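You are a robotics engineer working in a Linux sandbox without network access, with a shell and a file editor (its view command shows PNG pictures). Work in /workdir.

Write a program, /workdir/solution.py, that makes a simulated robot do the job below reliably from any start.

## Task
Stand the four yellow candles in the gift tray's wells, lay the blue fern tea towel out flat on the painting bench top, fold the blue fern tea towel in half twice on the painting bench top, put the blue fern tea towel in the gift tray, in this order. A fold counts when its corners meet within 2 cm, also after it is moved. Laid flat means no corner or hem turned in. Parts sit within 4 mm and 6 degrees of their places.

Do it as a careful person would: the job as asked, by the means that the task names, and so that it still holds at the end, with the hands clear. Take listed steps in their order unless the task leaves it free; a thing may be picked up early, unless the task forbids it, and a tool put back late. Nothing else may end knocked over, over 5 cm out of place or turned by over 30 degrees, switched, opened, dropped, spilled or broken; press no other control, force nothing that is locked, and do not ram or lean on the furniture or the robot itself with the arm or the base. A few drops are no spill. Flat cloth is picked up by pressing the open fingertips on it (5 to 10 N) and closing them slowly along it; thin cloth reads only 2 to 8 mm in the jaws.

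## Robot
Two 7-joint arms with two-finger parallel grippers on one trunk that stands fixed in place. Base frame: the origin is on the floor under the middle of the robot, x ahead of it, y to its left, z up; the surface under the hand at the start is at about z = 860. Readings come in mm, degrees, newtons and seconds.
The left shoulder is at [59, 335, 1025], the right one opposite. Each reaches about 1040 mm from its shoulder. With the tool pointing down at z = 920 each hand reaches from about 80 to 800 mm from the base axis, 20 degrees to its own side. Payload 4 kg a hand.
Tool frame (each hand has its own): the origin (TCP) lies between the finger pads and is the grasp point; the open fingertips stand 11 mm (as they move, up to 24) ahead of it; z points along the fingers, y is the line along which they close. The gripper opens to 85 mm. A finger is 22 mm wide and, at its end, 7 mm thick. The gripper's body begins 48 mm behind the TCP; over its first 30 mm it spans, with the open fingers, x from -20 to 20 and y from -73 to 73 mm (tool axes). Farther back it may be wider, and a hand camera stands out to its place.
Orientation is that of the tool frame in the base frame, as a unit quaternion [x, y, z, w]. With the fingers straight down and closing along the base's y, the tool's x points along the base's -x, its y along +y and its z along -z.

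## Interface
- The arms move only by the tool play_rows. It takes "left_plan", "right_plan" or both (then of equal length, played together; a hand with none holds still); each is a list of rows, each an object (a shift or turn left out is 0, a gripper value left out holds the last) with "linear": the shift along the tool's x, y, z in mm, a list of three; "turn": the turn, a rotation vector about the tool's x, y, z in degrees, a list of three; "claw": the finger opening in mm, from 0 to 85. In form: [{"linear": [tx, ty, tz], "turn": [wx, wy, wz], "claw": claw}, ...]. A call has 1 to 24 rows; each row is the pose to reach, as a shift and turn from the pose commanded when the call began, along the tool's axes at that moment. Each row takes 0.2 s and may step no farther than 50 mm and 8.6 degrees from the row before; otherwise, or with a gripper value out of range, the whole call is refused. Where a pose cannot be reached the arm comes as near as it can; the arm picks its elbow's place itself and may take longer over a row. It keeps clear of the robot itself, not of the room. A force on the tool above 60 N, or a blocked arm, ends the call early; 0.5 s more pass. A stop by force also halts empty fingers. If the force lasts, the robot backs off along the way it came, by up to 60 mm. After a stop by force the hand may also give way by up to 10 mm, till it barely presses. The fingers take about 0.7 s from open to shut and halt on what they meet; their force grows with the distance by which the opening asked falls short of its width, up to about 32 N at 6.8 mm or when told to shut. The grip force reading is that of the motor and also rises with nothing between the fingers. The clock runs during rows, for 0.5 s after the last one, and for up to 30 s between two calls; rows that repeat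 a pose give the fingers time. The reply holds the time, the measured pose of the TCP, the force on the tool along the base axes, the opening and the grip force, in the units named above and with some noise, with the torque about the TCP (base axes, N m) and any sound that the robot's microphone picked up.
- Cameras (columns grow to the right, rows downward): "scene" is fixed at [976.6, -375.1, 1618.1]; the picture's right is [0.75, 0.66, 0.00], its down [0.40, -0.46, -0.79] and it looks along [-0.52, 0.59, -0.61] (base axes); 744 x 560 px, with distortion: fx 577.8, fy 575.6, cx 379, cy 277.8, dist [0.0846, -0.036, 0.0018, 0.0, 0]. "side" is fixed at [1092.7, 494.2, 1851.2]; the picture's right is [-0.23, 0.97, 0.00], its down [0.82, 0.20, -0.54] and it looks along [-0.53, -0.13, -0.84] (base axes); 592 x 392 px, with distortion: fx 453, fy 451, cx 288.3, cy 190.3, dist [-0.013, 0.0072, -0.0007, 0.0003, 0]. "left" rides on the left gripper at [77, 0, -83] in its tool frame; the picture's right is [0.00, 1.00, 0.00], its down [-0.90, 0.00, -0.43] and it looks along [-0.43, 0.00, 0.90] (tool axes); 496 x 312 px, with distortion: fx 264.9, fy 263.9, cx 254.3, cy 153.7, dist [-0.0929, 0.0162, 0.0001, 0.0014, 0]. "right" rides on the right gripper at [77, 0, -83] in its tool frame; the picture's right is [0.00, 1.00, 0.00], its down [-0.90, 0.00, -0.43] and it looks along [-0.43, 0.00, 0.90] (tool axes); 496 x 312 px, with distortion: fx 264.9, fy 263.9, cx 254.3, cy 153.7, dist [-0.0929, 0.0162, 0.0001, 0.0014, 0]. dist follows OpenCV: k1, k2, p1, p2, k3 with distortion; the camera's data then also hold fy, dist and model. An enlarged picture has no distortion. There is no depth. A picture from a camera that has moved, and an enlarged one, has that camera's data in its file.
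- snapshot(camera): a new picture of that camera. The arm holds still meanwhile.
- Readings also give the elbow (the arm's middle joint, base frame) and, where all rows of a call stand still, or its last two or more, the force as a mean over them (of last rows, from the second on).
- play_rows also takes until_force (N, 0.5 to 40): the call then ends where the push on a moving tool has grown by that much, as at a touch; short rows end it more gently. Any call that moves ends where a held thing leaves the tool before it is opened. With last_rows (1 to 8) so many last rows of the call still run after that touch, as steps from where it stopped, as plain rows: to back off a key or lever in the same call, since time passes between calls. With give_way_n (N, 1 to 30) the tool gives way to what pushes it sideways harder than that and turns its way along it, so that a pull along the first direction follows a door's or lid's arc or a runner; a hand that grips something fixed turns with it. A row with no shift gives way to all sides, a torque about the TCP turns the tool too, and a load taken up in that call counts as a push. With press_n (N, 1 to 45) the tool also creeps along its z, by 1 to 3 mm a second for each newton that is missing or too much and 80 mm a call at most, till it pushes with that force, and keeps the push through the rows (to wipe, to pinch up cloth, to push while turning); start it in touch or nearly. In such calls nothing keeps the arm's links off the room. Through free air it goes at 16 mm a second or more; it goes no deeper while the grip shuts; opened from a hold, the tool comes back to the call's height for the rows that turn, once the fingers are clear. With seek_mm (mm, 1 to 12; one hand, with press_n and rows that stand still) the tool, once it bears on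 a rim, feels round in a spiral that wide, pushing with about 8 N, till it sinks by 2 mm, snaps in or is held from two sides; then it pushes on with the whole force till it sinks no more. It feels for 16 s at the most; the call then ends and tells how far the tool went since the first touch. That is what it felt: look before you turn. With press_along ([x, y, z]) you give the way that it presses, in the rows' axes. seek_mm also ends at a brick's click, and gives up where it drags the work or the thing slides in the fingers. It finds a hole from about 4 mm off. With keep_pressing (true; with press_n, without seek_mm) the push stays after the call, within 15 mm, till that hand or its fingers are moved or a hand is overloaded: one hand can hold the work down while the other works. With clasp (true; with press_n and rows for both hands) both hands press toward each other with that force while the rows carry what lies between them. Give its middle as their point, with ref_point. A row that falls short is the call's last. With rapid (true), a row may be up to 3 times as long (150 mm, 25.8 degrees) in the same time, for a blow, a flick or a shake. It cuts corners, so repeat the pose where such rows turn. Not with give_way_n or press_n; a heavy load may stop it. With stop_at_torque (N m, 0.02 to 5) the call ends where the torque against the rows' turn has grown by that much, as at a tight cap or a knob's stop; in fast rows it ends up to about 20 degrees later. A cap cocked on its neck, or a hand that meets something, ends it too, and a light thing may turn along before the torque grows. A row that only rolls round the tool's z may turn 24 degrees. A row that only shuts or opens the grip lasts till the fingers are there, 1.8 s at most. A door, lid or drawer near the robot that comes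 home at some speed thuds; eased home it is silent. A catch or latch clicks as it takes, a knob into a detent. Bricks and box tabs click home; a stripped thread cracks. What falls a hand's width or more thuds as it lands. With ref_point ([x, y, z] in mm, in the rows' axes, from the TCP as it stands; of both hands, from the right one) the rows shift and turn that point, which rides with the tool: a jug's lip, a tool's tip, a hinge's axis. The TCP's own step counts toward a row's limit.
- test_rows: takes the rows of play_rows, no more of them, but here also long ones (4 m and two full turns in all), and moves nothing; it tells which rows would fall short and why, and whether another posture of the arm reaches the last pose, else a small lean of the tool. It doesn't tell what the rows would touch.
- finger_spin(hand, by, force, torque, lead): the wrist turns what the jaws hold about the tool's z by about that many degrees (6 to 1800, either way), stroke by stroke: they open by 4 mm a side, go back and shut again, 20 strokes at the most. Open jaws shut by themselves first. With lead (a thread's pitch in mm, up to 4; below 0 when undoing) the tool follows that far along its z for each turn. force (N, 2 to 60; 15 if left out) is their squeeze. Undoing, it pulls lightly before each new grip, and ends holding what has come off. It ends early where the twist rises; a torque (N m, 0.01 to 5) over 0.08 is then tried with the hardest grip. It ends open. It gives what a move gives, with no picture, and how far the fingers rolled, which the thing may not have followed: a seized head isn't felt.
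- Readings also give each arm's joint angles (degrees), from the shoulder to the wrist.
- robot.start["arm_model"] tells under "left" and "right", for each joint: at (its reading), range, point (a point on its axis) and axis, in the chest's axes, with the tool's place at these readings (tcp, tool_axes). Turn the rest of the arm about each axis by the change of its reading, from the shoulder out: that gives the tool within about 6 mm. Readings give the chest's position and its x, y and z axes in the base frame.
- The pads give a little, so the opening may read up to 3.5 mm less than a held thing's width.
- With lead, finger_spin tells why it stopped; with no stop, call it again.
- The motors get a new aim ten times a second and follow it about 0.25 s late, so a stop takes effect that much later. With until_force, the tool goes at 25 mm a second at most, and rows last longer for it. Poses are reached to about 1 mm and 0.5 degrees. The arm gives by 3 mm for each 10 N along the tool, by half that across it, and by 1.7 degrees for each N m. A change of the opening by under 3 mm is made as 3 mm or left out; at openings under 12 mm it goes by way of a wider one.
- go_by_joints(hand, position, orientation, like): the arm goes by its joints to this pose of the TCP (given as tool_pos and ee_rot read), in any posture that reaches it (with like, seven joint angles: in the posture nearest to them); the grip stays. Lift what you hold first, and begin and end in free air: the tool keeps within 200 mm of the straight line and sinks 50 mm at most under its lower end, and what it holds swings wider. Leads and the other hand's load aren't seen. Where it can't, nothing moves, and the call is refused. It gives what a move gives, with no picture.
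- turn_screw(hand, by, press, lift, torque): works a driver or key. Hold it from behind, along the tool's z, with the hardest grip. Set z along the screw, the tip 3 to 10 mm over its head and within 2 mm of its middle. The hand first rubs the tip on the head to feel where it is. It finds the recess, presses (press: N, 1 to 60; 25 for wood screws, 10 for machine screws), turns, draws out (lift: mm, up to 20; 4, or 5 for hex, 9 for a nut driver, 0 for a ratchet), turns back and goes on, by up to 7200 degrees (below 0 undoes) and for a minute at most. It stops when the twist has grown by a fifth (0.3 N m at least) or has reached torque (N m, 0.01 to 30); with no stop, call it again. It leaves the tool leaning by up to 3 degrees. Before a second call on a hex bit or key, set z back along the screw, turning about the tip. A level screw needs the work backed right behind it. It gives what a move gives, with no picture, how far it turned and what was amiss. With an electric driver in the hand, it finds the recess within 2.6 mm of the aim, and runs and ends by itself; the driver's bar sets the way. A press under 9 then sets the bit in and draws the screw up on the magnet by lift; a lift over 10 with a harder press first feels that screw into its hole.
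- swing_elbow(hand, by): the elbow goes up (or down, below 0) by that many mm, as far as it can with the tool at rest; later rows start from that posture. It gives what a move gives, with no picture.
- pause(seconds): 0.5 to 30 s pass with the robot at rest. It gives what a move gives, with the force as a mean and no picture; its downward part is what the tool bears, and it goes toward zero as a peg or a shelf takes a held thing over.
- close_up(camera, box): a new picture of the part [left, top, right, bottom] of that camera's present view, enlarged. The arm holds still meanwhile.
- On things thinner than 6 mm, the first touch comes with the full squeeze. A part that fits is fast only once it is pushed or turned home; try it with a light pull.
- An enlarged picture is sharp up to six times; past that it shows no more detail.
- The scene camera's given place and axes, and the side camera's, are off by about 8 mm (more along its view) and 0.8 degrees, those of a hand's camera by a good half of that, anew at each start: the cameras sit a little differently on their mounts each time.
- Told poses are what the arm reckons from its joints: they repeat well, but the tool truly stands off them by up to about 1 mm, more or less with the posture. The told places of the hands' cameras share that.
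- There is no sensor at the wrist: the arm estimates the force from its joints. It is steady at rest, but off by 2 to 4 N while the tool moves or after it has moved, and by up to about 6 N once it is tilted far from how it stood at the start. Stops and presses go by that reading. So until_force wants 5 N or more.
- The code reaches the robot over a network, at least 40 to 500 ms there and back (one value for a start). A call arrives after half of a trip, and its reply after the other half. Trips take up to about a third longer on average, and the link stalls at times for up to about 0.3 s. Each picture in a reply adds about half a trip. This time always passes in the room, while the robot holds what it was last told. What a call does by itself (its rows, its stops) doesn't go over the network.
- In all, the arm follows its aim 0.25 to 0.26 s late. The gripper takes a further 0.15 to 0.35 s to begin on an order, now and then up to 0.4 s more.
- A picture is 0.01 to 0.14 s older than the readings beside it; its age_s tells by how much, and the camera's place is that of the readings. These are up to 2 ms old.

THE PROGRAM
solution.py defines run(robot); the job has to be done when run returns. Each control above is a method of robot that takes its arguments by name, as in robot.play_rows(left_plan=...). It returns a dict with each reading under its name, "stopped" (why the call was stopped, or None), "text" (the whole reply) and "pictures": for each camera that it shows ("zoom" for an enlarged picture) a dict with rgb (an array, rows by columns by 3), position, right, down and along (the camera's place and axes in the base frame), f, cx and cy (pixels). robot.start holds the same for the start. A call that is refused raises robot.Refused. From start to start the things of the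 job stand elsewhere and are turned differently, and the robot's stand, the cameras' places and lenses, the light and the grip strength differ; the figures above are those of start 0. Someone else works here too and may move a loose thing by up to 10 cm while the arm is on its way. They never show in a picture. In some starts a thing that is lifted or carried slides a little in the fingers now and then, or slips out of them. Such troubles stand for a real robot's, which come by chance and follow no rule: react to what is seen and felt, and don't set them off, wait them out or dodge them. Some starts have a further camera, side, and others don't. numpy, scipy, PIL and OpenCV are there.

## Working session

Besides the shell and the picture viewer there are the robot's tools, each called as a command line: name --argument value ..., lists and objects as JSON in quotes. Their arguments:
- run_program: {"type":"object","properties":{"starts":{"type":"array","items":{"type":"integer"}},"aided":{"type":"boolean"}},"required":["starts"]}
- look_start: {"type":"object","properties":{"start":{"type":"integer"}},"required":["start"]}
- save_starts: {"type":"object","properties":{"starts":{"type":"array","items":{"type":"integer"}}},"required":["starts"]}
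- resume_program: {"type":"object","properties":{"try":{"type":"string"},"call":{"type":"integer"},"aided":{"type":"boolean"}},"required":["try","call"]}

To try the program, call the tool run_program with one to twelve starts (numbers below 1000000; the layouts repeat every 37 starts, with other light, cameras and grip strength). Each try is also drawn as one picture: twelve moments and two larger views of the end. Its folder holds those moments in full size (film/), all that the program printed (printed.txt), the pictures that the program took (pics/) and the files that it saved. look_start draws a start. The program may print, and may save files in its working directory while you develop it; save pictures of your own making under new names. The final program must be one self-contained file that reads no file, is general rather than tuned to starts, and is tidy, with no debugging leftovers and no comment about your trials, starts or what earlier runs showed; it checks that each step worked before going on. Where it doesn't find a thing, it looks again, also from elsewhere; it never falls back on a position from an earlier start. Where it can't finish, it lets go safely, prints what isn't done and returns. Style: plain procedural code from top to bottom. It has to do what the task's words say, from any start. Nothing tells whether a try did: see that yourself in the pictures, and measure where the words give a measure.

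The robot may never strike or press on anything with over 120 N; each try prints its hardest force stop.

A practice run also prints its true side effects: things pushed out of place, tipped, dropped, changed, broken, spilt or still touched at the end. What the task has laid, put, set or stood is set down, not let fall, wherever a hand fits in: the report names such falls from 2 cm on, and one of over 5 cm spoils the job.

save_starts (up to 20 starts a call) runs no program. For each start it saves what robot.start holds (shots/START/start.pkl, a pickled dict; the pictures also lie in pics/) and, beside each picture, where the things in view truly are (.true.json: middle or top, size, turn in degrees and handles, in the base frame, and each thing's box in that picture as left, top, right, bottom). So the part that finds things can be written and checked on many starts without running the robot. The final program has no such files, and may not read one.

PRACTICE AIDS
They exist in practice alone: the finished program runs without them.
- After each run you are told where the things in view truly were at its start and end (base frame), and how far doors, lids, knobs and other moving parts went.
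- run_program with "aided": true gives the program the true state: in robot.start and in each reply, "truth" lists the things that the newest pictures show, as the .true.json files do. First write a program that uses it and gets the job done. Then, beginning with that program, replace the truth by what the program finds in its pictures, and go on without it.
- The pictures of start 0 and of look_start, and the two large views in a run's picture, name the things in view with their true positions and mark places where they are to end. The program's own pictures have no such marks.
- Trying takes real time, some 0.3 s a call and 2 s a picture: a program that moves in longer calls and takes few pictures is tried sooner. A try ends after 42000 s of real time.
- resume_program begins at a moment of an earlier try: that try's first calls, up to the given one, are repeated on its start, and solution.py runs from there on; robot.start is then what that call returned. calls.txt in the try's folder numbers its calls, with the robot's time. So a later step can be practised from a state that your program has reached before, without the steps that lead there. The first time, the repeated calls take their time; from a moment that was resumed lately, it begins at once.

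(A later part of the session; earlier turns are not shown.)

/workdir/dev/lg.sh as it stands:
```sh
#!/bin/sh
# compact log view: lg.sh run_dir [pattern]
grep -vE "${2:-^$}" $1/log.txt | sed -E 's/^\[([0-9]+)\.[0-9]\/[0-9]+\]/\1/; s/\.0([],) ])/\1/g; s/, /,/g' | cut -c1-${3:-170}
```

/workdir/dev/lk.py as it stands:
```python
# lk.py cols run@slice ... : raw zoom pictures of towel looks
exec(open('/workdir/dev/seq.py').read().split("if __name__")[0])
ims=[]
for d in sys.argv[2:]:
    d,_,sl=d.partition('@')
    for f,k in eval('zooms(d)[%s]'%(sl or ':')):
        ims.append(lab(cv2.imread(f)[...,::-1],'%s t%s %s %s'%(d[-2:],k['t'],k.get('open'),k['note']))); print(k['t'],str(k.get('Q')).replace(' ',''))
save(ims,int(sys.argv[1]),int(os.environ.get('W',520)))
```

View /workdir/view/a.png

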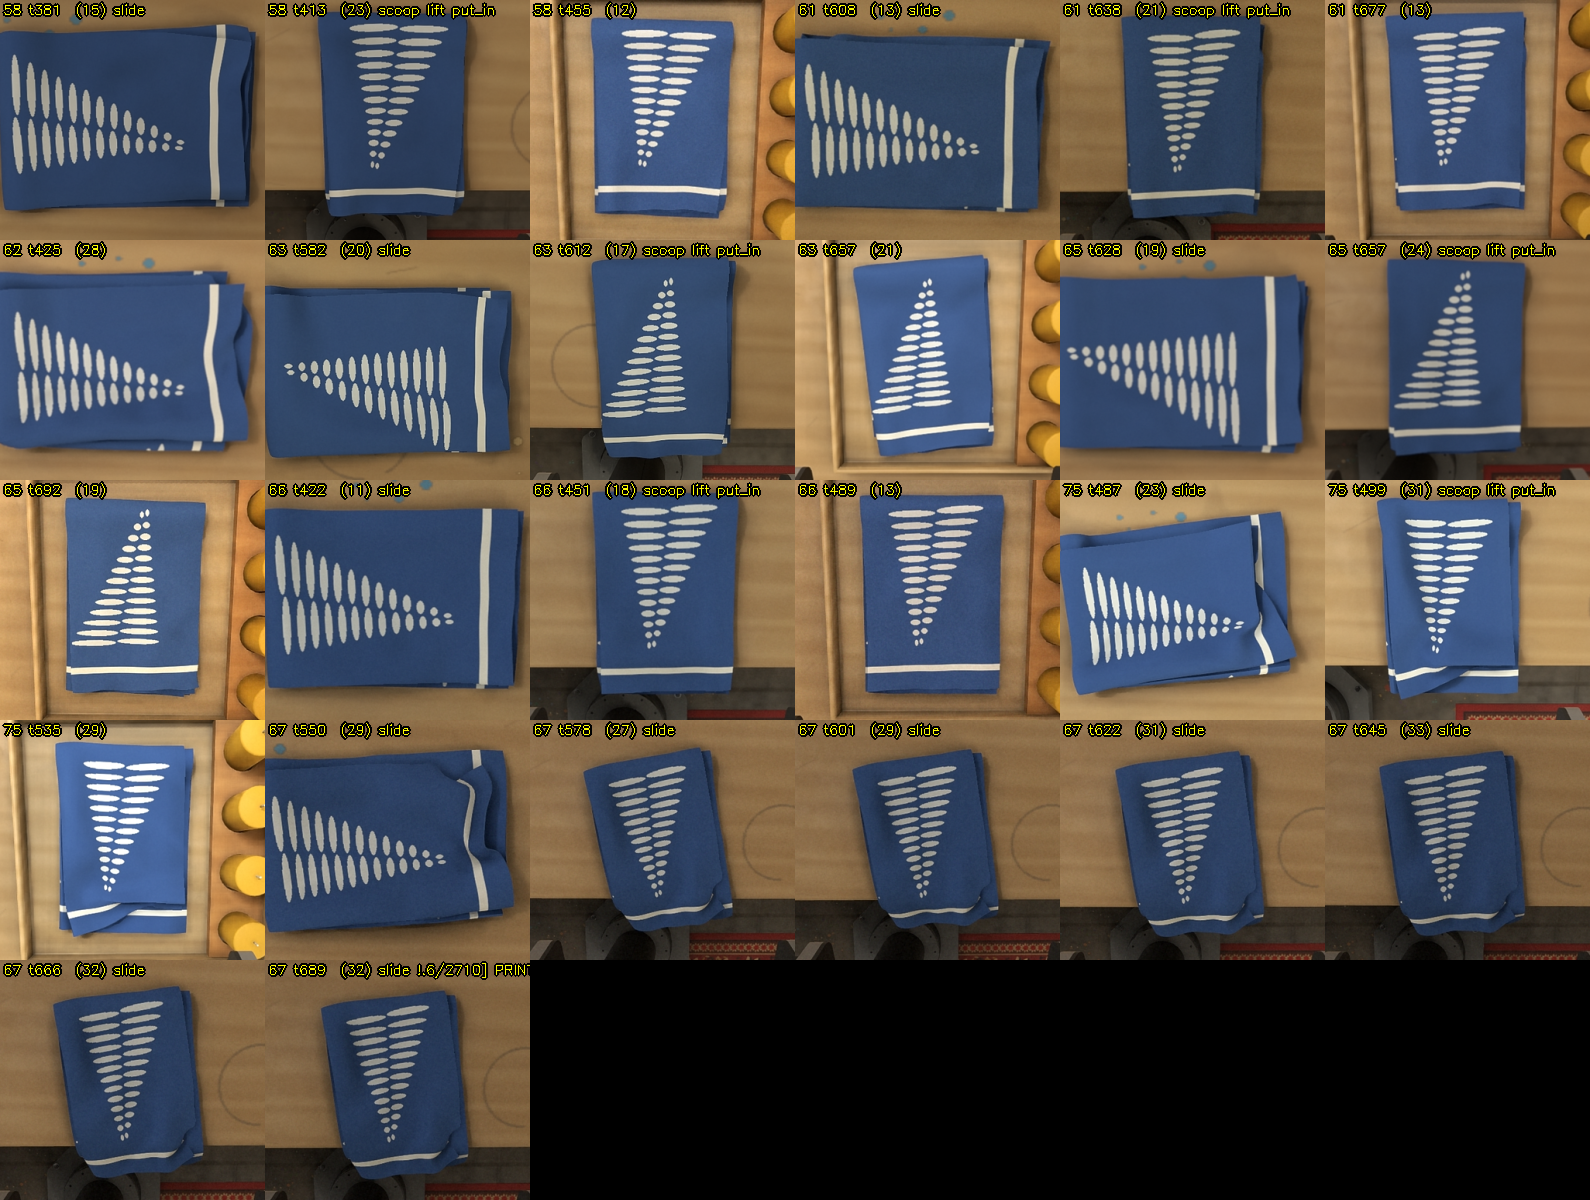

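```bash
cd /workdir && W=400 python3 dev/lk.py 4 runs/043_start60@5:12 runs/043_start61@2:7 runs/043_start62@2:6 runs/043_start67@8:12 >/dev/null; for s in 60 62 64 67; do sh dev/lg.sh runs/043_start$s "^$" 120 | grep -A4 "SEE area \(0.9[6-9]\|1\.\)" | grep -E "corners|seen|uneven" | sed -E 's/ top.*//; s/unevenness ->/U/; s/\(\[[-0-9]+,[-0-9]+\],//g; s/^[0-9]+ +(seen|U)/ /' | tr -d '\n' | sed -E 's/([0-9]+ corners)/\n\1/g' | cut -c1-140; echo; done
```

```text
342 corners [[694,93,861],[457,62,887],[471,-299,866],[722,-269,872]] open 0.98  [1),1),1),0.48)]
409 corners [[691,104,862],[462,72,890],[452,-282,867],[701,-266,875]] open 0.98  [1),1),1)]
446 corners [[692,90,863],[461,70,890],[442,-287,866],[697,-277,870]] open 0.98  [1),1),1)]
481 corners [[692,91,864],[458,76,889],[440,-283,866],[694,-275,870]] open 0.98  [1),1),1),0.56)]
516 corners [[466,118,867],[717,91,861],[697,-269,864],[443,-251,861]] open 0.98  [1),1),1),0.98)]  11.06  20.
77536 corners [[465,117,867],[718,97,861],[697,-275,864],[443,-252,861]] open 1  [1),0.99),0.98),0.98)]  11.79  11.79


206 corners [[454,-376,862],[704,-345,869],[676,10,861],[430,-11,869]] open 0.97  [1),1),0.91),0.82)]  55.29  28.
45227 corners [[436,-351,862],[685,-321,869],[651,42,861],[405,15,870]] open 0.99  [1),1),1),0.85)]
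265 corners [[690,-353,871],[437,-342,865],[458,30,866],[702,-3,866]] open 0.99  [1),1),1),0.92)]  15.04  25.
23285 corners [[692,-359,870],[439,-342,865],[458,26,866],[704,2,865]] open 0.99  [1),1),0.93),0.81)]  21.93  57.
25303 corners [[692,-360,870],[440,-343,865],[458,25,866],[705,2,865]] open 0.99  [1),1),1),0.85)]  13.34  46.
28339 corners [[443,-375,861],[695,-362,871],[691,7,869],[443,-9,869]] open 1  [1),1),1),0.93)]  21.43  10.
24357 corners [[440,-372,861],[693,-361,871],[692,8,869],[443,-3,871]] open 1  [1),1),1),0.98)]  8.98  8.
98701 corners [[438,11,866],[686,13,874],[689,-360,865],[447,-345,870]] open 0.98  [1),1),1),0.74)]  77.39  18.09


414 corners [[505,20,861],[748,-2,875],[743,-360,863],[487,-352,861]] open 0.98  [1),1),1),1)]  14.65  17.
36433 corners [[505,19,861],[753,0,871],[743,-367,864],[487,-353,861]] open 0.99  [1),1),1),1)]  12.57  12.
57627 corners [[736,-7,874],[490,-15,861],[502,-390,866],[737,-368,885]] open 0.98  [1),1),1),0.81)]  16.72  57.
04645 corners [[742,-16,873],[496,-28,861],[513,-403,866],[740,-379,886]] open 0.99  [1),1),1),0.81)]  23.17  56.
00664 corners [[747,-25,873],[501,-39,861],[521,-414,866],[747,-387,886]] open 0.99  [1),1),0.97),0.83)]  22.64  51.
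56703 corners [[486,17,861],[734,11,875],[741,-361,867],[485,-356,861]] open 0.99  [1),1),1),1)]  9.90  9.90


256 corners [[639,-188,870],[389,-178,868],[385,188,861],[638,189,872]] open 0.98  [1),1),1),1)]  12.35  6.
31402 corners [[414,-201,862],[652,-167,861],[648,184,868],[393,174,867]] open 1  [1),1),0.98),0.68)]  22.78  96.
36420 corners [[415,-200,862],[652,-171,861],[650,187,867],[395,172,867]] open 1  [1),1),0.99),0.65)]  7.57  104.
58436 corners [[421,-210,862],[660,-186,863],[658,174,867],[404,164,867]] open 1  [1),1),1),0.8)]  23.24  58.
61471 corners [[649,-174,864],[402,-180,872],[369,183,861],[626,193,861]] open 1  [1),1),1),0.88)]  35.42  10.
95489 corners [[640,-188,864],[387,-200,873],[363,171,861],[619,180,861]] open 1  [1),1),1),1)]  7.05  9.91
```

View /workdir/view/a.png

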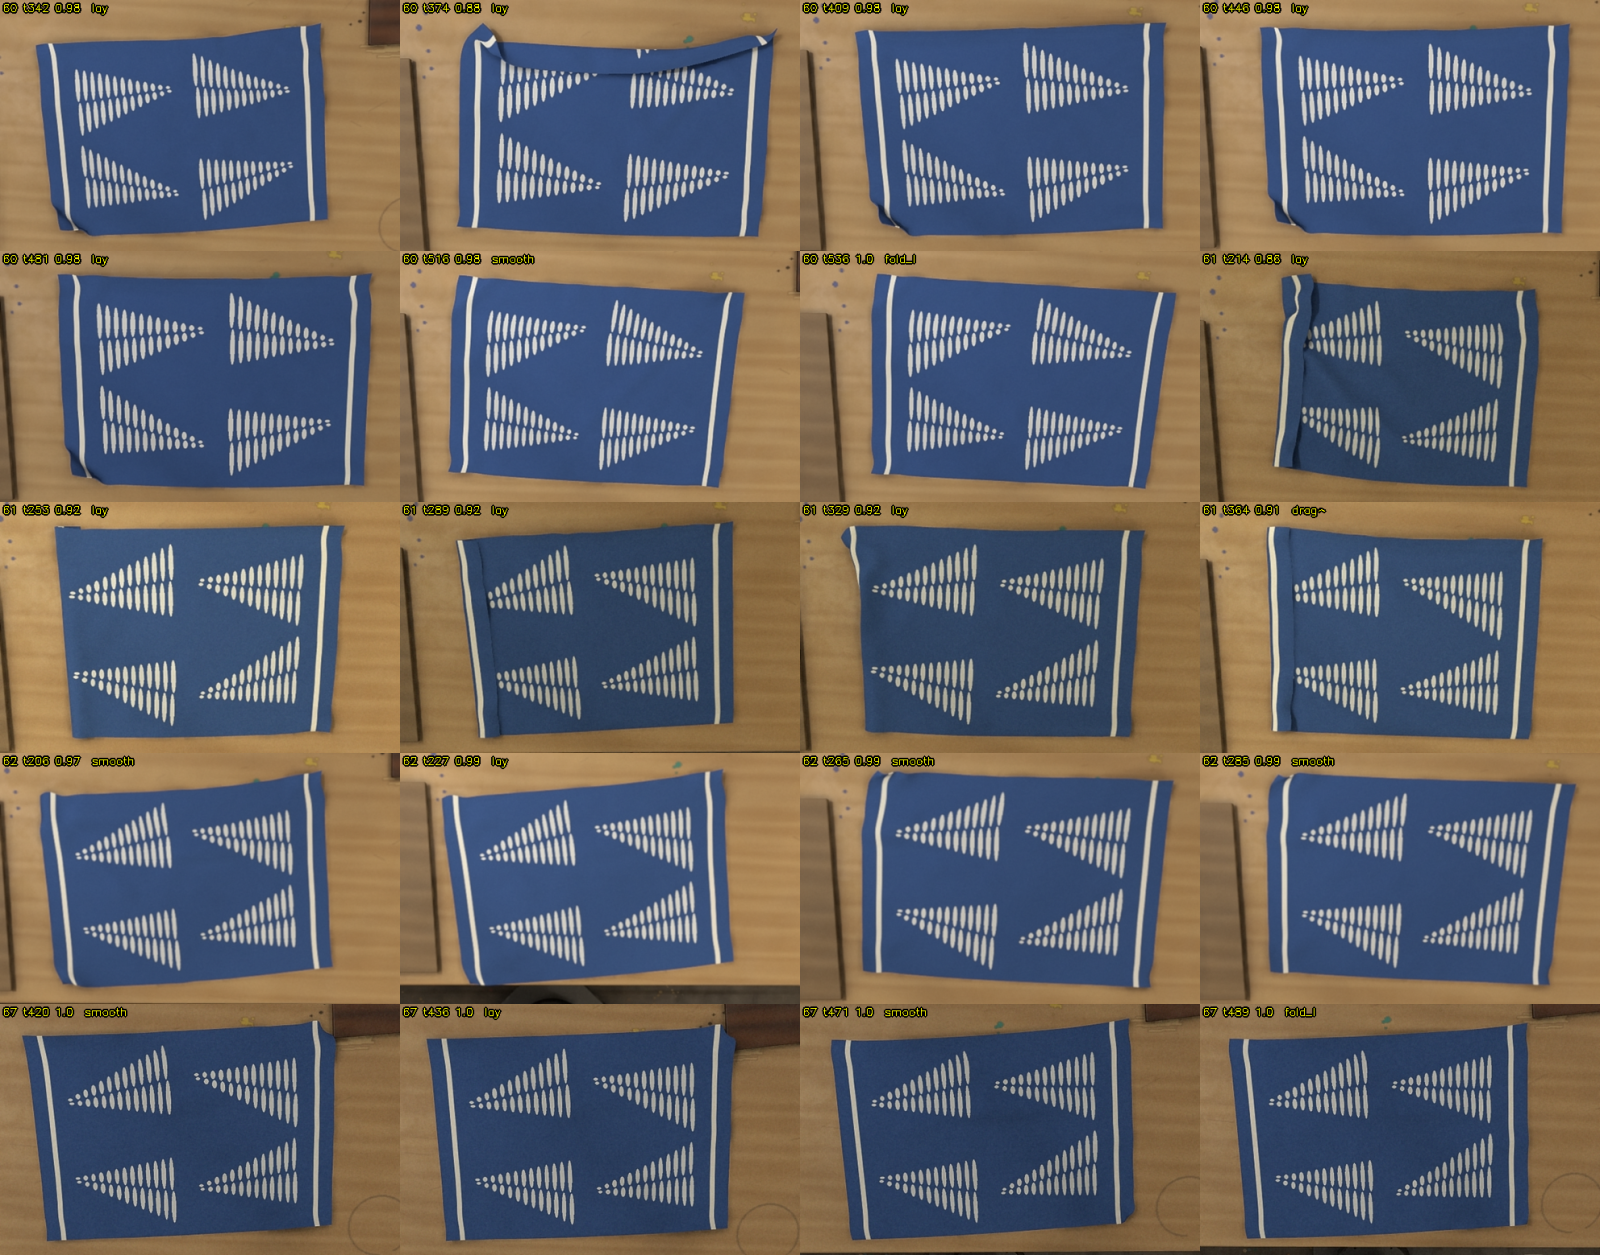

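```bash
cd /workdir; wc -l src/*.py; cat src/a_motion.py src/b_camera.py
```

```text
  270 src/a_motion.py
  171 src/b_camera.py
  168 src/c_see.py
  220 src/d_candles.py
  186 src/e_cloth.py
  582 src/f_towel.py
 1597 total
from itertools import combinations

import cv2
import numpy as np
from scipy import ndimage
from scipy.optimize import least_squares
from scipy.spatial.transform import Rotation

HANDS = ("left", "right")
SHOULDER = {"left": np.array([60.0, 330.0, 1025.0]), "right": np.array([60.0, -330.0, 1025.0])}
SIDE = {"left": 1.0, "right": -1.0}
UPPER_ARM, FOREARM, WRIST_TO_TIP = 420.8, 314.4, 333.5
TIP = 24.0          # the shut fingertips stand this far ahead of the TCP
REACH = 716.0       # shoulder to wrist, with a margin
EYE = np.array([77.0, 0.0, -83.0])      # the hand camera, in the axes of its tool
FINGER_DEPTH = 119.9     # from the hand camera to the open fingertips' inner corners, along its view
SLACK = np.array([18.0, 18.0, 6.0, 2.5, 2.5, 2.5])      # of a hand camera on its mount, in mm and degrees
UP = np.array([0.0, 0.0, 1.0])

BENCH = 860.0
TRAY_FLOOR, RACK, TRAY_RIM = BENCH + 12.0, BENCH + 24.0, BENCH + 34.0      # the rack is the strip with the wells
WELL_RADIUS, WELL_PITCH = 19.0, 58.5
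CANDLE_RADIUS, CANDLE_LENGTH = 17.5, 60.0

TOWEL_LENGTH, TOWEL_WIDTH = 380.0, 250.0
STRIPE = 20.5       # from a short hem to the middle of its white stripe
PLEAT = 32.0        # from the fingertips to the hem that they hold
HOLD_IN = 46.0      # from the corners to the fingers in the first fold; their crease would turn the corners up
GATHER = 12.0       # a pinch draws the rest of the cloth this far toward the hem
OVERHANG = 30.0     # of the folded towel over the bench's edge, where it is taken by its faces
INSET = 13.0        # from that edge to the fingers that slide it there
SCOOP = np.array([50.0, 0.0])       # the fingers' lean for that
PATIENCE = 2700.0       # seconds, after which the towel is given up
STEP = 1.25         # of the towel's map

state = {}


class GiveUp(Exception):
    """The job cannot be carried on."""


class Setback(Exception):
    """A step went wrong and has to be begun again."""


def attempt(step, *arguments, **options):
    """Take a step that only tidies up, as far as it goes."""
    try:
        step(*arguments, **options)
    except Setback as setback:
        print("Cut short:", setback)


# ---------------------------------------------------------------- poses and motion
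# A pose is (tip, yaw, tilt): the point between the shut fingertips, the heading of the
# hand's camera side, and the lean of the fingers from straight down as an (x, y) vector.

def unit(v):
    v = np.asarray(v, float)
    return v / max(np.linalg.norm(v), 1e-9)


def heading(v):
    return float(np.degrees(np.arctan2(v[1], v[0])))


def along(angle):
    return np.array([np.cos(np.radians(angle)), np.sin(np.radians(angle))])


def wrap(angle):
    return (angle + 180.0) % 360.0 - 180.0


def at(xy, z):
    return np.array([xy[0], xy[1], z], float)


def azimuth(hand, point):
    return heading(np.asarray(point[:2]) - SHOULDER[hand][:2])


def swing(tilt):
    return Rotation.from_rotvec(np.radians([tilt[1], -tilt[0], 0.0])).as_matrix()


def tool_axes(yaw, tilt):
    c, s = along(yaw)
    return swing(tilt) @ np.array([[c, s, 0.0], [s, -c, 0.0], [0.0, 0.0, -1.0]])


def reachable(hand, tip, tilt, nearest=0.0):
    """Whether the arm, elbow up, holds the fingertips there with that lean."""
    lean = np.radians(np.linalg.norm(tilt))
    fingers = at(unit(tilt) * np.sin(lean), -np.cos(lean))
    wrist = tip - WRIST_TO_TIP * fingers - SHOULDER[hand]
    span = np.linalg.norm(wrist)
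    if not max(nearest, 110.0) < span < REACH:
        return False
    bend = np.arccos((FOREARM ** 2 + span ** 2 - UPPER_ARM ** 2) / (2 * FOREARM * span))
    rise = np.arcsin(wrist[2] / span) - bend
    forearm = at(unit(wrist[:2]) * np.cos(rise), np.sin(rise))
    return forearm @ fingers > np.cos(np.radians(111.0))


def within_reach(hand, tip, tilt):
    """The lean, increased away from the shoulder as far as the reach needs it."""
    away = along(azimuth(hand, tip))
    for extra in np.arange(0.0, 90.0, 0.5):
        if reachable(hand, tip, tilt + extra * away):
            return tilt + extra * away
    return tilt


def keep(reply):
    if "left_tool_pos" in reply:
        state["reading"] = reply
    return reply


def reading(hand, name):
    return np.array(state["reading"][hand + "_" + name], float)


def tool_frame(hand):
    return reading(hand, "tool_pos"), Rotation.from_quat(reading(hand, "ee_rot")).as_matrix()


def pose_of(hand):
    tcp, axes = tool_frame(hand)
    tip = tcp + TIP * axes[:, 2]
    tilt = unit(axes[:2, 2]) * np.degrees(np.arccos(np.clip(-axes[2, 2], -1.0, 1.0)))
    yaw = heading((swing(tilt).T @ axes)[:2, 0])
    return tip, near_yaw(hand, tip, yaw), tilt


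def near_yaw(hand, tip, yaw):
    """The same heading, counted so that the wrist never rolls through its limit."""
    return azimuth(hand, tip) + wrap(yaw - azimuth(hand, tip))


def row_to(hand, tip, axes, claw):
    tcp, now = tool_frame(hand)
    row = {"linear": (now.T @ (tip - TIP * axes[:, 2] - tcp)).round(2).tolist(),
           "turn": np.degrees(Rotation.from_matrix(now.T @ axes).as_rotvec()).round(2).tolist()}
    if claw is not None:
        row["claw"] = float(np.clip(claw, 0.0, 85.0))
    return row


def to(tip=None, yaw=None, tilt=None, claw=None):
    """A waypoint; what is left out stays as it is."""
    return tip, yaw, tilt, claw


def move(robot, paths, speed=240.0, within=16.0, idle=None, **options):
    """Move one or both hands through waypoints, in step. Returns whether a touch that was asked for ended it."""
    paths = {hand: path if isinstance(path, list) else [path] for hand, path in paths.items()}
    now = {hand: pose_of(hand) for hand in paths}
    steps = {hand: [] for hand in paths}
    for index in range(max(len(path) for path in paths.values())):
        goals, claws = {}, {}
        for hand, path in paths.items():
            tip, yaw, tilt, claws[hand] = path[index] if index < len(path) else to()
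            tip = now[hand][0] if tip is None else np.asarray(tip, float)
            yaw = now[hand][1] if yaw is None else near_yaw(hand, tip, yaw)
            tilt = now[hand][2] if tilt is None else np.zeros(2) + tilt
            goals[hand] = tip, yaw, within_reach(hand, tip, tilt)
        count = max(1, *(int(np.ceil(np.linalg.norm(goals[h][0] - now[h][0]) / (0.2 * speed))) for h in paths))
        while True:
            legs = {hand: leg(hand, now[hand], goals[hand], count) for hand in paths}
            if all(small_steps(frames) for frames in legs.values()) or count > 80:
                break
            count += 1
        for hand in paths:
            steps[hand] += [(tip, axes, claws[hand]) for tip, axes in legs[hand][1:]]
        now = goals
    total = len(steps[next(iter(paths))])
    size = int(np.ceil(total / np.ceil(total / 24)))
    for first in range(0, total, size):
        plans = {hand + "_plan": [row_to(hand, *step) for step in steps[hand][first:first + size]] for hand in paths}
        try:
            stopped = keep(robot.play_rows(**plans, **options))["stopped"]
        except robot.Refused as refusal:
            stopped = str(refusal)
        if stopped and "as was asked" in stopped:
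            return True
        if stopped:
            raise Setback(stopped)
        for hand in paths:
            if np.linalg.norm(pose_of(hand)[0] - steps[hand][:first + size][-1][0]) > (within if hand != idle else 90.0):
                raise Setback("the %s hand fell short" % hand)
    return False


def leg(hand, start, goal, count):
    frames = [(start[0], tool_axes(start[1], start[2]))]
    for k in range(1, count + 1):
        tip, yaw, tilt = (a + (b - a) * k / count for a, b in zip(start, goal))
        frames.append((tip, tool_axes(yaw, within_reach(hand, tip, tilt))))
    return frames


def small_steps(frames):
    for (tip_a, a), (tip_b, b) in zip(frames, frames[1:]):
        turn = np.degrees(np.arccos(np.clip((np.trace(a.T @ b) - 1) / 2, -1.0, 1.0)))
        if turn > 7.7 or np.linalg.norm(tip_b - TIP * b[:, 2] - tip_a + TIP * a[:, 2]) > 46.0:
            return False
    return True


def roll(robot, yaws):
    """Roll the hands about their own axes to these headings; quicker than a general turn."""
    turns = {hand: pose_of(hand)[1] - near_yaw(hand, pose_of(hand)[0], yaw) for hand, yaw in yaws.items()}
    roll_by(robot, turns)


def roll_by(robot, turns):
    count = int(np.ceil(max(abs(turn) for turn in turns.values()) / 23.0))
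    if count:
        keep(robot.play_rows(**{hand + "_plan": [{"turn": [0.0, 0.0, turn * k / count]} for k in range(1, count + 1)]
                                for hand, turn in turns.items()}))


def unwind_wrists(robot):
    """Bring both wrist rolls to the middle of their range."""
    roll_by(robot, {hand: -reading(hand, "joint angles")[6] * SIDE[hand] for hand in HANDS})


def untwist(robot, hand):
    """Where an arm has twisted itself, take it back to its plain posture, elbow up, well above the bench."""
    joints, (tip, yaw, _) = reading(hand, "joint angles"), pose_of(hand)
    if abs(joints[0]) > 120.0 or abs(joints[2]) > (60.0 if tip[2] > BENCH + 200.0 else 75.0):
        like = [-SIDE[hand] * azimuth(hand, tip), 25.0, 0.0, 70.0, 0.0, 85.0, SIDE[hand] * (azimuth(hand, tip) - yaw)]
        rise(robot, [hand], 205.0)
        try:
            keep(robot.go_by_joints(hand=hand, position=reading(hand, "tool_pos").tolist(),
                                    orientation=reading(hand, "ee_rot").tolist(), like=like))
        except robot.Refused:
            pass
        if tip[2] < BENCH + 200.0:
            move(robot, {hand: to(tip)})


def rise(robot, hands, height):
    """Take the hands straight up to this height over the bench, where they are lower."""
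    paths = {hand: to(at(pose_of(hand)[0], BENCH + height)) for hand in hands if pose_of(hand)[0][2] < BENCH + height - 5.0}
    if paths:
        move(robot, paths, within=40.0)


def parked(hand):
    return to([330.0, 680.0 * SIDE[hand], BENCH + 320.0], 40.0 * SIDE[hand], 0.0, 85.0)


def other(hand):
    return HANDS[1 - HANDS.index(hand)]


def grip(robot, hands, opening, **options):
    rows = [{"claw": float(opening)}]
    keep(robot.play_rows(**{hand + "_plan": rows for hand in hands}, **options))


def touch_down(robot, hand, lowest):
    """Lower the hand gently till it, or what it holds, bears on something. Returns the fingertips' height."""
    move(robot, {hand: to(at(pose_of(hand)[0], lowest))}, speed=13.0, until_force=6.5)
    return pose_of(hand)[0][2]


# ---------------------------------------------------------------- the hand cameras

def lens(picture, error):
    """A picture with its camera's place and axes, corrected by the mounting error (shift, turn)."""
    axes = np.array([picture["right"], picture["down"], picture["along"]], float).T
    return {"rgb": picture["rgb"],
            "origin": np.array(picture["position"], float) + axes @ error[:3],
            "axes": axes @ Rotation.from_rotvec(np.radians(error[3:6])).as_matrix(),
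            "matrix": np.array([[picture["f"], 0.0, picture["cx"]],
                                [0.0, picture.get("fy", picture["f"]), picture["cy"]], [0.0, 0.0, 1.0]]),
            "dist": np.array(picture.get("dist", [0.0] * 5), float)}


def project(view, points):
    """The pixels (column, row) at which these points are seen."""
    local = (np.asarray(points, float) - view["origin"]) @ view["axes"]
    depth = np.maximum(local[..., 2], 1e-3)
    x, y = local[..., 0] / depth, local[..., 1] / depth
    k1, k2, p1, p2 = view["dist"][:4]
    r2 = np.minimum(x * x + y * y, 2.5)
    gain = 1.0 + k1 * r2 + k2 * r2 * r2
    bent = np.stack([x * gain + 2 * p1 * x * y + p2 * (r2 + 2 * x * x),
                     y * gain + p1 * (r2 + 2 * y * y) + 2 * p2 * x * y], -1)
    return bent * np.diag(view["matrix"])[:2] + view["matrix"][:2, 2]


def rays(view, pixels):
    flat = cv2.undistortPoints(np.asarray(pixels, float).reshape(-1, 1, 2), view["matrix"], view["dist"])[:, 0]
    directions = np.column_stack([flat, np.ones(len(flat))]) @ view["axes"].T
    return directions / np.linalg.norm(directions, axis=1, keepdims=True)


def on_plane(view, pixels, z):
    directions = rays(view, pixels)
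    return view["origin"] + directions * ((z - view["origin"][2]) / directions[:, 2:])


def grid(centre, half, z, step):
    """Points on a level plane; the first index runs along x and the second along y."""
    half = np.zeros(2) + half
    x, y = (centre[k] + np.arange(-half[k], half[k] + step / 2, step) for k in (0, 1))
    return np.stack(np.broadcast_arrays(x[:, None], y[None, :], float(z)), -1)


def sample(view, image, points):
    """What the image of this view holds at a grid of points; 0 outside the picture."""
    pixels = np.clip(project(view, points), -9.0, 9999.0).astype(np.float32)
    return cv2.remap(image, pixels[..., 0], pixels[..., 1], cv2.INTER_LINEAR)


def viewpoint(hand, target, distance, yaw=0.0, claw=85.0):
    """A waypoint from which the hand's camera sees the target, clear of the fingers."""
    away = along(azimuth(hand, target))
    for slant in np.arange(0.0, 60.0, 3.0):
        eye = target + distance * at(-away * np.sin(np.radians(slant)), np.cos(np.radians(slant)))
        tilt = 17.0 * along(yaw) + slant * away
        tip = eye + tool_axes(yaw, tilt) @ (TIP * UP - EYE)
        if reachable(hand, tip, tilt):
            break
    return to(tip, yaw, tilt, claw)


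def take_picture(robot, hand):
    picture = keep(robot.snapshot(camera=hand))["pictures"][hand]
    state["lightest"][hand] = np.maximum(state["lightest"][hand], picture["rgb"].max(2))
    return picture


def snapshot(robot, hand):
    return lens(take_picture(robot, hand), state["error"][hand])


def look_at(robot, hand, target, distance, yaw=0.0, claw=85.0):
    """Take the hand's camera over the target, as nearly as the arm can. Returns its view."""
    rise(robot, [hand], 110.0)
    move(robot, {hand: viewpoint(hand, target, distance, yaw, claw)}, within=150.0)
    untwist(robot, hand)
    return snapshot(robot, hand)


def close_up(robot, hand, target, half):
    """An enlarged picture of the square round the target."""
    tcp, axes = tool_frame(hand)
    view = dict(state["lens"][hand], origin=tcp + axes @ EYE, axes=axes @ state["lens"][hand]["axes"])
    rows, columns = view["rgb"].shape[:2]
    pixels = project(view, grid(target, half, target[2], 2 * np.min(half) / 4)).reshape(-1, 2)
    low, high = pixels.min(0), pixels.max(0)
    size = np.array([columns, rows]) * np.clip(np.max((high - low) / [columns, rows]), 1 / 6, 0.95)
    low = np.clip((low + high - size) / 2, 0.0, [columns, rows] - size)
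    reply = keep(robot.close_up(camera=hand, box=np.concatenate([low, low + size]).astype(int).tolist()))
    return lens(reply["pictures"]["zoom"], state["error"][hand])


def learn_lenses(robot):
    """Keep each hand camera's data in the axes of its tool."""
    state["error"] = {hand: np.zeros(6) for hand in HANDS}
    state["lens"], state["lightest"], state["finger row"] = {}, {}, {}
    for hand in HANDS:
        view = lens(robot.start["pictures"][hand], state["error"][hand])
        state["lens"][hand] = dict(view, axes=tool_frame(hand)[1].T @ view["axes"])
        state["lightest"][hand] = view["rgb"].max(2)


def matches(first, second, points):
    """Pixels of the same small marks in two views, found on the plane of these points."""
    images, seen = [], np.ones(points.shape[:2], np.uint8)
    for view in (first, second):
        grey = np.log(view["rgb"][..., 0].astype(np.float32) + 30.0)
        free = np.ones(grey.shape, np.uint8)
        free[int(0.6 * len(free)):] = 0
        seen &= sample(view, free, points)
        detail = sample(view, grey, points)
        detail = cv2.GaussianBlur(detail, (0, 0), 1.2) - cv2.GaussianBlur(detail, (0, 0), 8.0)
        images.append((128.0 + 120.0 * np.tanh(3.0 * detail)).astype(np.uint8))
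    distinct = cv2.cornerMinEigenVal(images[0], 9) > 2e-4
    marks = cv2.goodFeaturesToTrack(images[0], 200, 0.001, 9, mask=cv2.erode(seen, np.ones((21, 21))) & distinct, blockSize=9)
    pairs = []
    if marks is not None:
        there = cv2.calcOpticalFlowPyrLK(*images, marks, None, winSize=(17, 17), maxLevel=2)[0]
        back = cv2.calcOpticalFlowPyrLK(*images[::-1], there, None, winSize=(17, 17), maxLevel=2)[0]
        for a, b, c in zip(marks[:, 0], there[:, 0], back[:, 0]):
            if np.linalg.norm(c - a) < 0.3 and np.linalg.norm(b - a) < 30.0:
                patches = [cv2.getRectSubPix(image, (17, 17), p.tolist()) for image, p in zip(images, (a, b))]
                if cv2.matchTemplate(*patches, cv2.TM_CCOEFF_NORMED)[0, 0] > 0.85:
                    pairs.append([[a[1], a[0], 0.0], [b[1], b[0], 0.0]])
    places = points[0, 0] + np.reshape(pairs, (-1, 2, 3)) * (points[1, 0, 0] - points[0, 0, 0])
    return project(first, places[:, 0]), project(second, places[:, 1])


def fingers_in(view, lightest):
    """How far forward of its told place the camera sits, and the row from which the fingers hide the view.

    The open fingers are what has stayed dark in all of this camera's pictures."""
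    rows, columns = lightest.shape
    corner = np.array([columns // 4, rows * 5 // 9])
    light = cv2.resize(lightest[corner[1]:rows * 5 // 6, corner[0]:-corner[0]].astype(np.float32), None, fx=4, fy=4)
    dark = cv2.morphologyEx((light < np.percentile(light, [4, 70]) @ [0.6, 0.4]).astype(np.uint8), cv2.MORPH_OPEN, disc(8.0))
    blobs = ndimage.label(dark)[0]
    fingers = [corner + np.argwhere(blobs == np.bincount(side[side > 0], minlength=1).argmax())[:, ::-1] / 4.0
               for side in np.array_split(blobs[-1], 2)]
    tips = rays(view, [fingers[0][fingers[0][:, 0].argmax()], fingers[1][fingers[1][:, 0].argmin()]]) @ view["axes"]
    forward = FINGER_DEPTH - 85.0 / max(np.diff(tips[:, 0] / tips[:, 2])[0], 0.1)
    return forward * (abs(forward) < 14.0), min(finger[:, 1].min() for finger in fingers)


def mounting_error(pictures, expected, level, pair_up):
    """The error of a hand camera's mounting that brings the marks of all pictures together on a level plane."""
    error = expected
    for scale in (6.0, 0.7):
        views = [lens(picture, error) for picture in pictures]
        pairs = [(i, j, *pair_up(views[i], views[j])) for i, j in combinations(range(len(views)), 2)]

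        def misses(guess):
            views = [lens(picture, guess) for picture in pictures]
            gaps = [(on_plane(views[i], a, level) - on_plane(views[j], b, level))[:, :2].ravel() * 330.0 / (330.0 - guess[2])
                    for i, j, a, b in pairs if len(a)]
            return np.concatenate(gaps + [np.tile((guess - expected) / [40.0, 40.0, 10.0, 5.0, 5.0, 5.0], 10)])

        error = least_squares(misses, error, bounds=(expected - SLACK, expected + SLACK), loss="cauchy", f_scale=scale).x
    return error


def calibrate(robot, hand, target, pair_up, shifts=()):
    """Look at the target with the hand turned both ways, and from beside it, to learn how its camera sits."""
    pictures = []
    for yaw, shift in [(65.0, 0.0), *((0.0, shift) for shift in shifts), (-65.0, 0.0)]:
        move(robot, {hand: viewpoint(hand, target + [0.0, shift, 0.0], 330.0, yaw + azimuth(hand, target) / 2)}, within=150.0)
        pictures.append(take_picture(robot, hand))
    forward, state["finger row"][hand] = fingers_in(state["lens"][hand], state["lightest"][hand])
    state["error"][hand] = mounting_error(pictures, np.array([0.0, 0.0, forward, 0.0, 0.0, 0.0]), target[2], pair_up)
```

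```bash
cd /workdir; cat src/e_cloth.py
```

```text
# ---------------------------------------------------------------- seeing the towel

def largest(mask):
    blobs = ndimage.label(mask)[0]
    return mask & (blobs == np.bincount(blobs[mask], minlength=1).argmax())


def towel_map(view, near, half, level=BENCH + 2.0):
    """The towel seen from straight above: the map's points, where cloth is, where it is white, and the share that lies open."""
    points = grid(near, half, level, STEP)
    red, _, blue = tones(view)
    cool, light = sample(view, blue - red, points), sample(view, red + 3.0, points) - 3.0
    dyed = largest(cv2.morphologyEx((cool > 0.95).astype(np.uint8), cv2.MORPH_CLOSE, disc(8.0 / STEP)) > 0)
    beside = ndimage.distance_transform_edt(~dyed) * STEP
    cloth = (beside < 3.0) & (cool > 0.7) | (beside < 14.0) & (cool > 0.35) & (light + 1.3 * cool > 0.4) | dyed & (cool > 0.3)
    cloth = ndimage.binary_fill_holes(largest(cloth))
    return {"points": points[..., :2], "cloth": cloth, "white": cloth & (cool < 1.0) & (light > -0.5), "middle": near,
            "level": level, "open": cloth.sum() * STEP ** 2 / (TOWEL_LENGTH * TOWEL_WIDTH)}


def towel_corners(towel):
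    """Corners that lie clear on the bench, best first, each told by its square outline and the hem's stripe.

    A corner holds its place, the ways along its long and its short hem, and a score up to 1."""
    points, cloth, white = towel["points"][::2, ::2], towel["cloth"], towel["white"]
    kinds = [cv2.blur(kind.astype(np.float32), (2, 2))[::2, ::2] for kind in (cloth & ~white, white, ~cloth)]
    patches = [(0, 3.0, 12.0, 3.0, 22.0), (1, STRIPE - 2.2, STRIPE + 2.2, 3.0, 24.0), (0, STRIPE + 8.0, STRIPE + 18.0, 4.0, 20.0),
               (2, -11.0, -3.0, 0.0, 22.0), (2, 0.0, 18.0, -10.0, -3.0), (2, 18.0, 40.0, -10.0, -3.0)]
    offsets = grid((0.0, 0.0), 50.0, 0.0, 2 * STEP)[..., :2]
    best, ways = np.zeros(points.shape[:2], np.float32), np.zeros(points.shape + (2,))
    for angle in np.arange(0.0, 360.0, 10.0):
        for turn in (-90.0, 90.0):
            u, v = offsets @ along(angle), offsets @ along(angle + turn)
            score = 1.0
            for kind, u0, u1, v0, v1 in patches:
                patch = ((u >= u0) & (u <= u1) & (v >= v0) & (v <= v1)).astype(np.float32)
                score = score * cv2.filter2D(kinds[kind], -1, patch / patch.sum(), borderType=cv2.BORDER_CONSTANT)
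            ways[score > best] = along(angle), along(angle + turn)
            best = np.maximum(best, score)
    corners = []
    while best.max() > 0.2 and len(corners) < 6:
        peak = np.unravel_index(best.argmax(), best.shape)
        corners.append(dict(sharpened(towel, points[peak], *ways[peak]), score=float(best[peak])))
        best[np.linalg.norm(points - points[peak], axis=2) < 48.0] = 0.0
    return corners


def sharpened(towel, place, long, short):
    """A corner with its hems turned to agree with the stripe, and its place at the very tip of the cloth."""
    offsets = towel["points"] - place
    u, v = offsets @ long, offsets @ short
    stripe = offsets[towel["white"] & (np.abs(u - STRIPE) < 11.0) & (v > 0.0) & (v < 42.0)]
    if len(stripe) > 30:
        way = np.linalg.eigh(np.cov(stripe.T))[1][:, 1]
        short = way * np.sign(way @ short)
        long = unit(long - (long @ short) * short)
    distance = np.hypot(u, v)
    near = offsets[towel["cloth"] & (distance < distance[towel["cloth"]].min() + 12.0)]
    depth = near @ unit(long + short)
    return {"place": place + near[depth < depth.min() + 1.5].mean(0) - 2.0 * unit(long + short), "long": long, "short": short}


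def pointed_tips(towel):
    """Where the outline stands out most, in the form of corners with a low score."""
    outline = towel["points"][towel["cloth"] & ~ndimage.binary_erosion(towel["cloth"])]
    inside = towel["points"][towel["cloth"]]
    tips = []
    for angle in range(0, 360, 30):
        place = outline[np.argmax(outline @ along(angle))]
        near = inside[np.linalg.norm(inside - place, axis=1) < 45.0] - place
        inward, share = heading(near.mean(0)), len(near) * STEP ** 2 / (np.pi * 45.0 ** 2)
        tips.append({"place": place, "long": along(inward - 45.0), "short": along(inward + 45.0),
                     "score": float(np.clip(1.0 - 2.0 * share, 0.0, 0.55)), "tip": True})
    return tips


def find_edge(robot, hand):
    """How far ahead the bench's near edge lies."""
    target = at(state["towel"].mean(0), BENCH)
    view = look_at(robot, hand, target, 460.0, 80.0 * SIDE[hand])
    red, green, cool = tones(view)
    wood = (np.abs(red) < 0.5) & (np.abs(cool - red) < 0.25) & (np.abs(red - green) < 0.12)
    points = grid(target - [130.0, 0.0, 0.0], (170.0, 130.0), BENCH, 2.0)
    share = sample(view, np.maximum(wood, blue(view)), points).mean(1)
    return points[np.argmin(np.cumsum(share - 0.6)), 0, 0]


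def hem_end(towel, corner):
    """Follow the long hem from a corner for as long as it runs smoothly along the outline.

    Returns the end in the form of a corner, with the length of the hem up to there."""
    outline = max(cv2.findContours(towel["cloth"].astype(np.uint8), cv2.RETR_EXTERNAL, cv2.CHAIN_APPROX_NONE)[0], key=len)[:, 0]
    outline = ndimage.gaussian_filter1d(towel["points"][outline[:, 1], outline[:, 0]], 2.0, axis=0, mode="wrap")
    outline = np.roll(outline, -np.linalg.norm(outline - corner["place"], axis=1).argmin(), axis=0)
    if (outline[-20] - outline[20]) @ corner["long"] > 0.0:
        outline = outline[::-1]
    lengths = np.concatenate([[0.0], np.cumsum(np.linalg.norm(np.diff(outline, axis=0), axis=1))])
    path = np.column_stack([np.interp(np.arange(0.0, 460.0, 4.0), lengths, outline[:, k]) for k in (0, 1)])
    inward = np.sign(wrap(heading(corner["short"]) - heading(corner["long"])))
    bends = np.zeros(len(path))
    for k in range(12, len(path) - 6):
        bends[k] = inward * wrap(heading(path[k + 6] - path[k]) - heading(path[k] - path[k - 9]))
    k = next((k for k in range(12, 96) if abs(bends[k]) > 27.0 or path[k, 0] < state["edge"] + 22.0), 96)
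    if bends[k] > 27.0:
        k += bends[k:k + 7].argmax()
    long = unit(path[k - 10] - path[k - 2])
    return {"place": path[k], "long": long, "short": along(heading(long) - 90.0 * inward), "score": 0.0, "length": 4.0 * k}


def outline_box(towel, lengthwise):
    """The middle, the two axes and the size of the rectangle round the towel; the first axis is near the given way."""
    points = towel["points"][cv2.morphologyEx(towel["cloth"].astype(np.uint8), cv2.MORPH_OPEN, disc(2.0)) > 0]
    turn = cv2.minAreaRect(points.astype(np.float32))[2] - heading(lengthwise)
    axes = np.array([along(heading(lengthwise) + (turn + 45.0) % 90.0 - 45.0 + side) for side in (0.0, -90.0)])
    low, high = (points @ axes.T).min(0), (points @ axes.T).max(0)
    return (low + high) / 2 @ axes, axes, high - low


def striped_end(towel, place, out):
    """The folded towel's end near this place: its middle, the way out, and how its stripe lies."""
    depth = (place - towel["points"]) @ out
    stripe = towel["points"][towel["white"] & (depth < 42.0)] - place
    if len(stripe) < 100:
        return {"place": place, "out": out, "bend": 99.0, "span": 0.0, "hem": 0.0}
    for limit in (12.0, 8.0):
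        line = np.polyfit(stripe @ [-out[1], out[0]], stripe @ out, 1)
        misses = np.abs(np.polyval(line, stripe @ [-out[1], out[0]]) - stripe @ out)
        bend, stripe = np.percentile(misses, 98), stripe[misses < max(limit, np.median(misses))]
    axes = np.array([along(heading(out) - np.degrees(np.arctan(line[0])) + side) for side in (0.0, 90.0)])
    cloth = (towel["points"][towel["cloth"] & (depth < 60.0)] - place) @ axes.T
    middle = np.percentile(cloth[:, 1], [1, 99]).mean()
    outermost = np.percentile(cloth[np.abs(cloth[:, 1] - middle) < 25.0, 0], 99) if np.any(np.abs(cloth[:, 1] - middle) < 25.0) else 0.0
    return {"place": place + [outermost, middle] @ axes, "out": axes[0], "bend": bend, "span": np.ptp(stripe @ axes[1]),
            "hem": outermost - np.mean(stripe @ axes[0])}


def stand_by(hand, work):
    """A waypoint well to the side of the point at which the other hand works."""
    aside = np.clip(SIDE[hand] * work[1] + 560.0, 200.0, 860.0)
    return to([480.0, SIDE[hand] * aside, BENCH + 280.0], 50.0 * SIDE[hand], 0.0, 85.0)


def come_to(robot, hand, waypoint, work, within=16.0):
    """Bring one hand to its work, with the other out of its way."""
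    rise(robot, HANDS, 100.0)
    idle = other(hand)
    if SIDE[hand] * (waypoint[0][1] - pose_of(idle)[0][1]) < 380.0:
        move(robot, {idle: stand_by(idle, work)}, idle=idle)
    move(robot, {hand: waypoint, idle: stand_by(idle, work)}, within=within, idle=idle)
    for arm in HANDS:
        untwist(robot, arm)


def look_at_towel(robot, hand, near, distance=470.0, level=BENCH + 2.0):
    """A map of the whole towel. Looks farther round where the towel is not near this point."""
    searches = [(0.0, 0.0), (0.0, -300.0), (0.0, 300.0)]
    for _ in range(7):
        target = at(near, level)
        come_to(robot, hand, viewpoint(hand, target, distance), target, 150.0)
        view = snapshot(robot, hand)
        seen = towel_points(view, target, (330.0, 480.0))
        if len(seen):
            state["towel"] = seen
            near, half = (seen.max(0) + seen.min(0))[:2] / 2, (seen.max(0) - seen.min(0))[:2] / 2
            pixels = project(view, seen)
            if pixels.min() > 10.0 and np.all(pixels.max(0) < [view["rgb"].shape[1] - 10.0, state["finger row"][hand] - 4.0]):
                return towel_map(close_up(robot, hand, at(near, level), half + 25.0), near, half + 40.0, level)
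            near, distance = near - [15.0, 0.0], max(distance + 25.0, 3.2 * half[0])
        elif searches:
            near, distance = state["place"] + searches.pop(0), 560.0
    raise GiveUp("the towel was not found again")


def check_unmoved(robot, hand, towel, point):
    """From above the point, compare the towel's outline there with its map."""
    view = snapshot(robot, hand)
    points = np.dstack([towel["points"], np.full(towel["cloth"].shape, towel["level"])])
    near = (np.linalg.norm(towel["points"] - point, axis=2) < 110.0) & (project(view, points)[..., 1] < state["finger row"][hand] - 4.0)
    inside = ndimage.distance_transform_edt(towel["cloth"]) * STEP > 8.0
    outside = ndimage.distance_transform_edt(~towel["cloth"]) * STEP > 8.0
    red, _, cool = tones(view)
    cool = sample(view, cool - red + 3.0, points) - 3.0
    if (near & (inside & (np.abs(cool) < 0.2) | outside & (cool > 0.95))).sum() * STEP ** 2 > 300.0:
        raise Setback("the towel has been moved")
```

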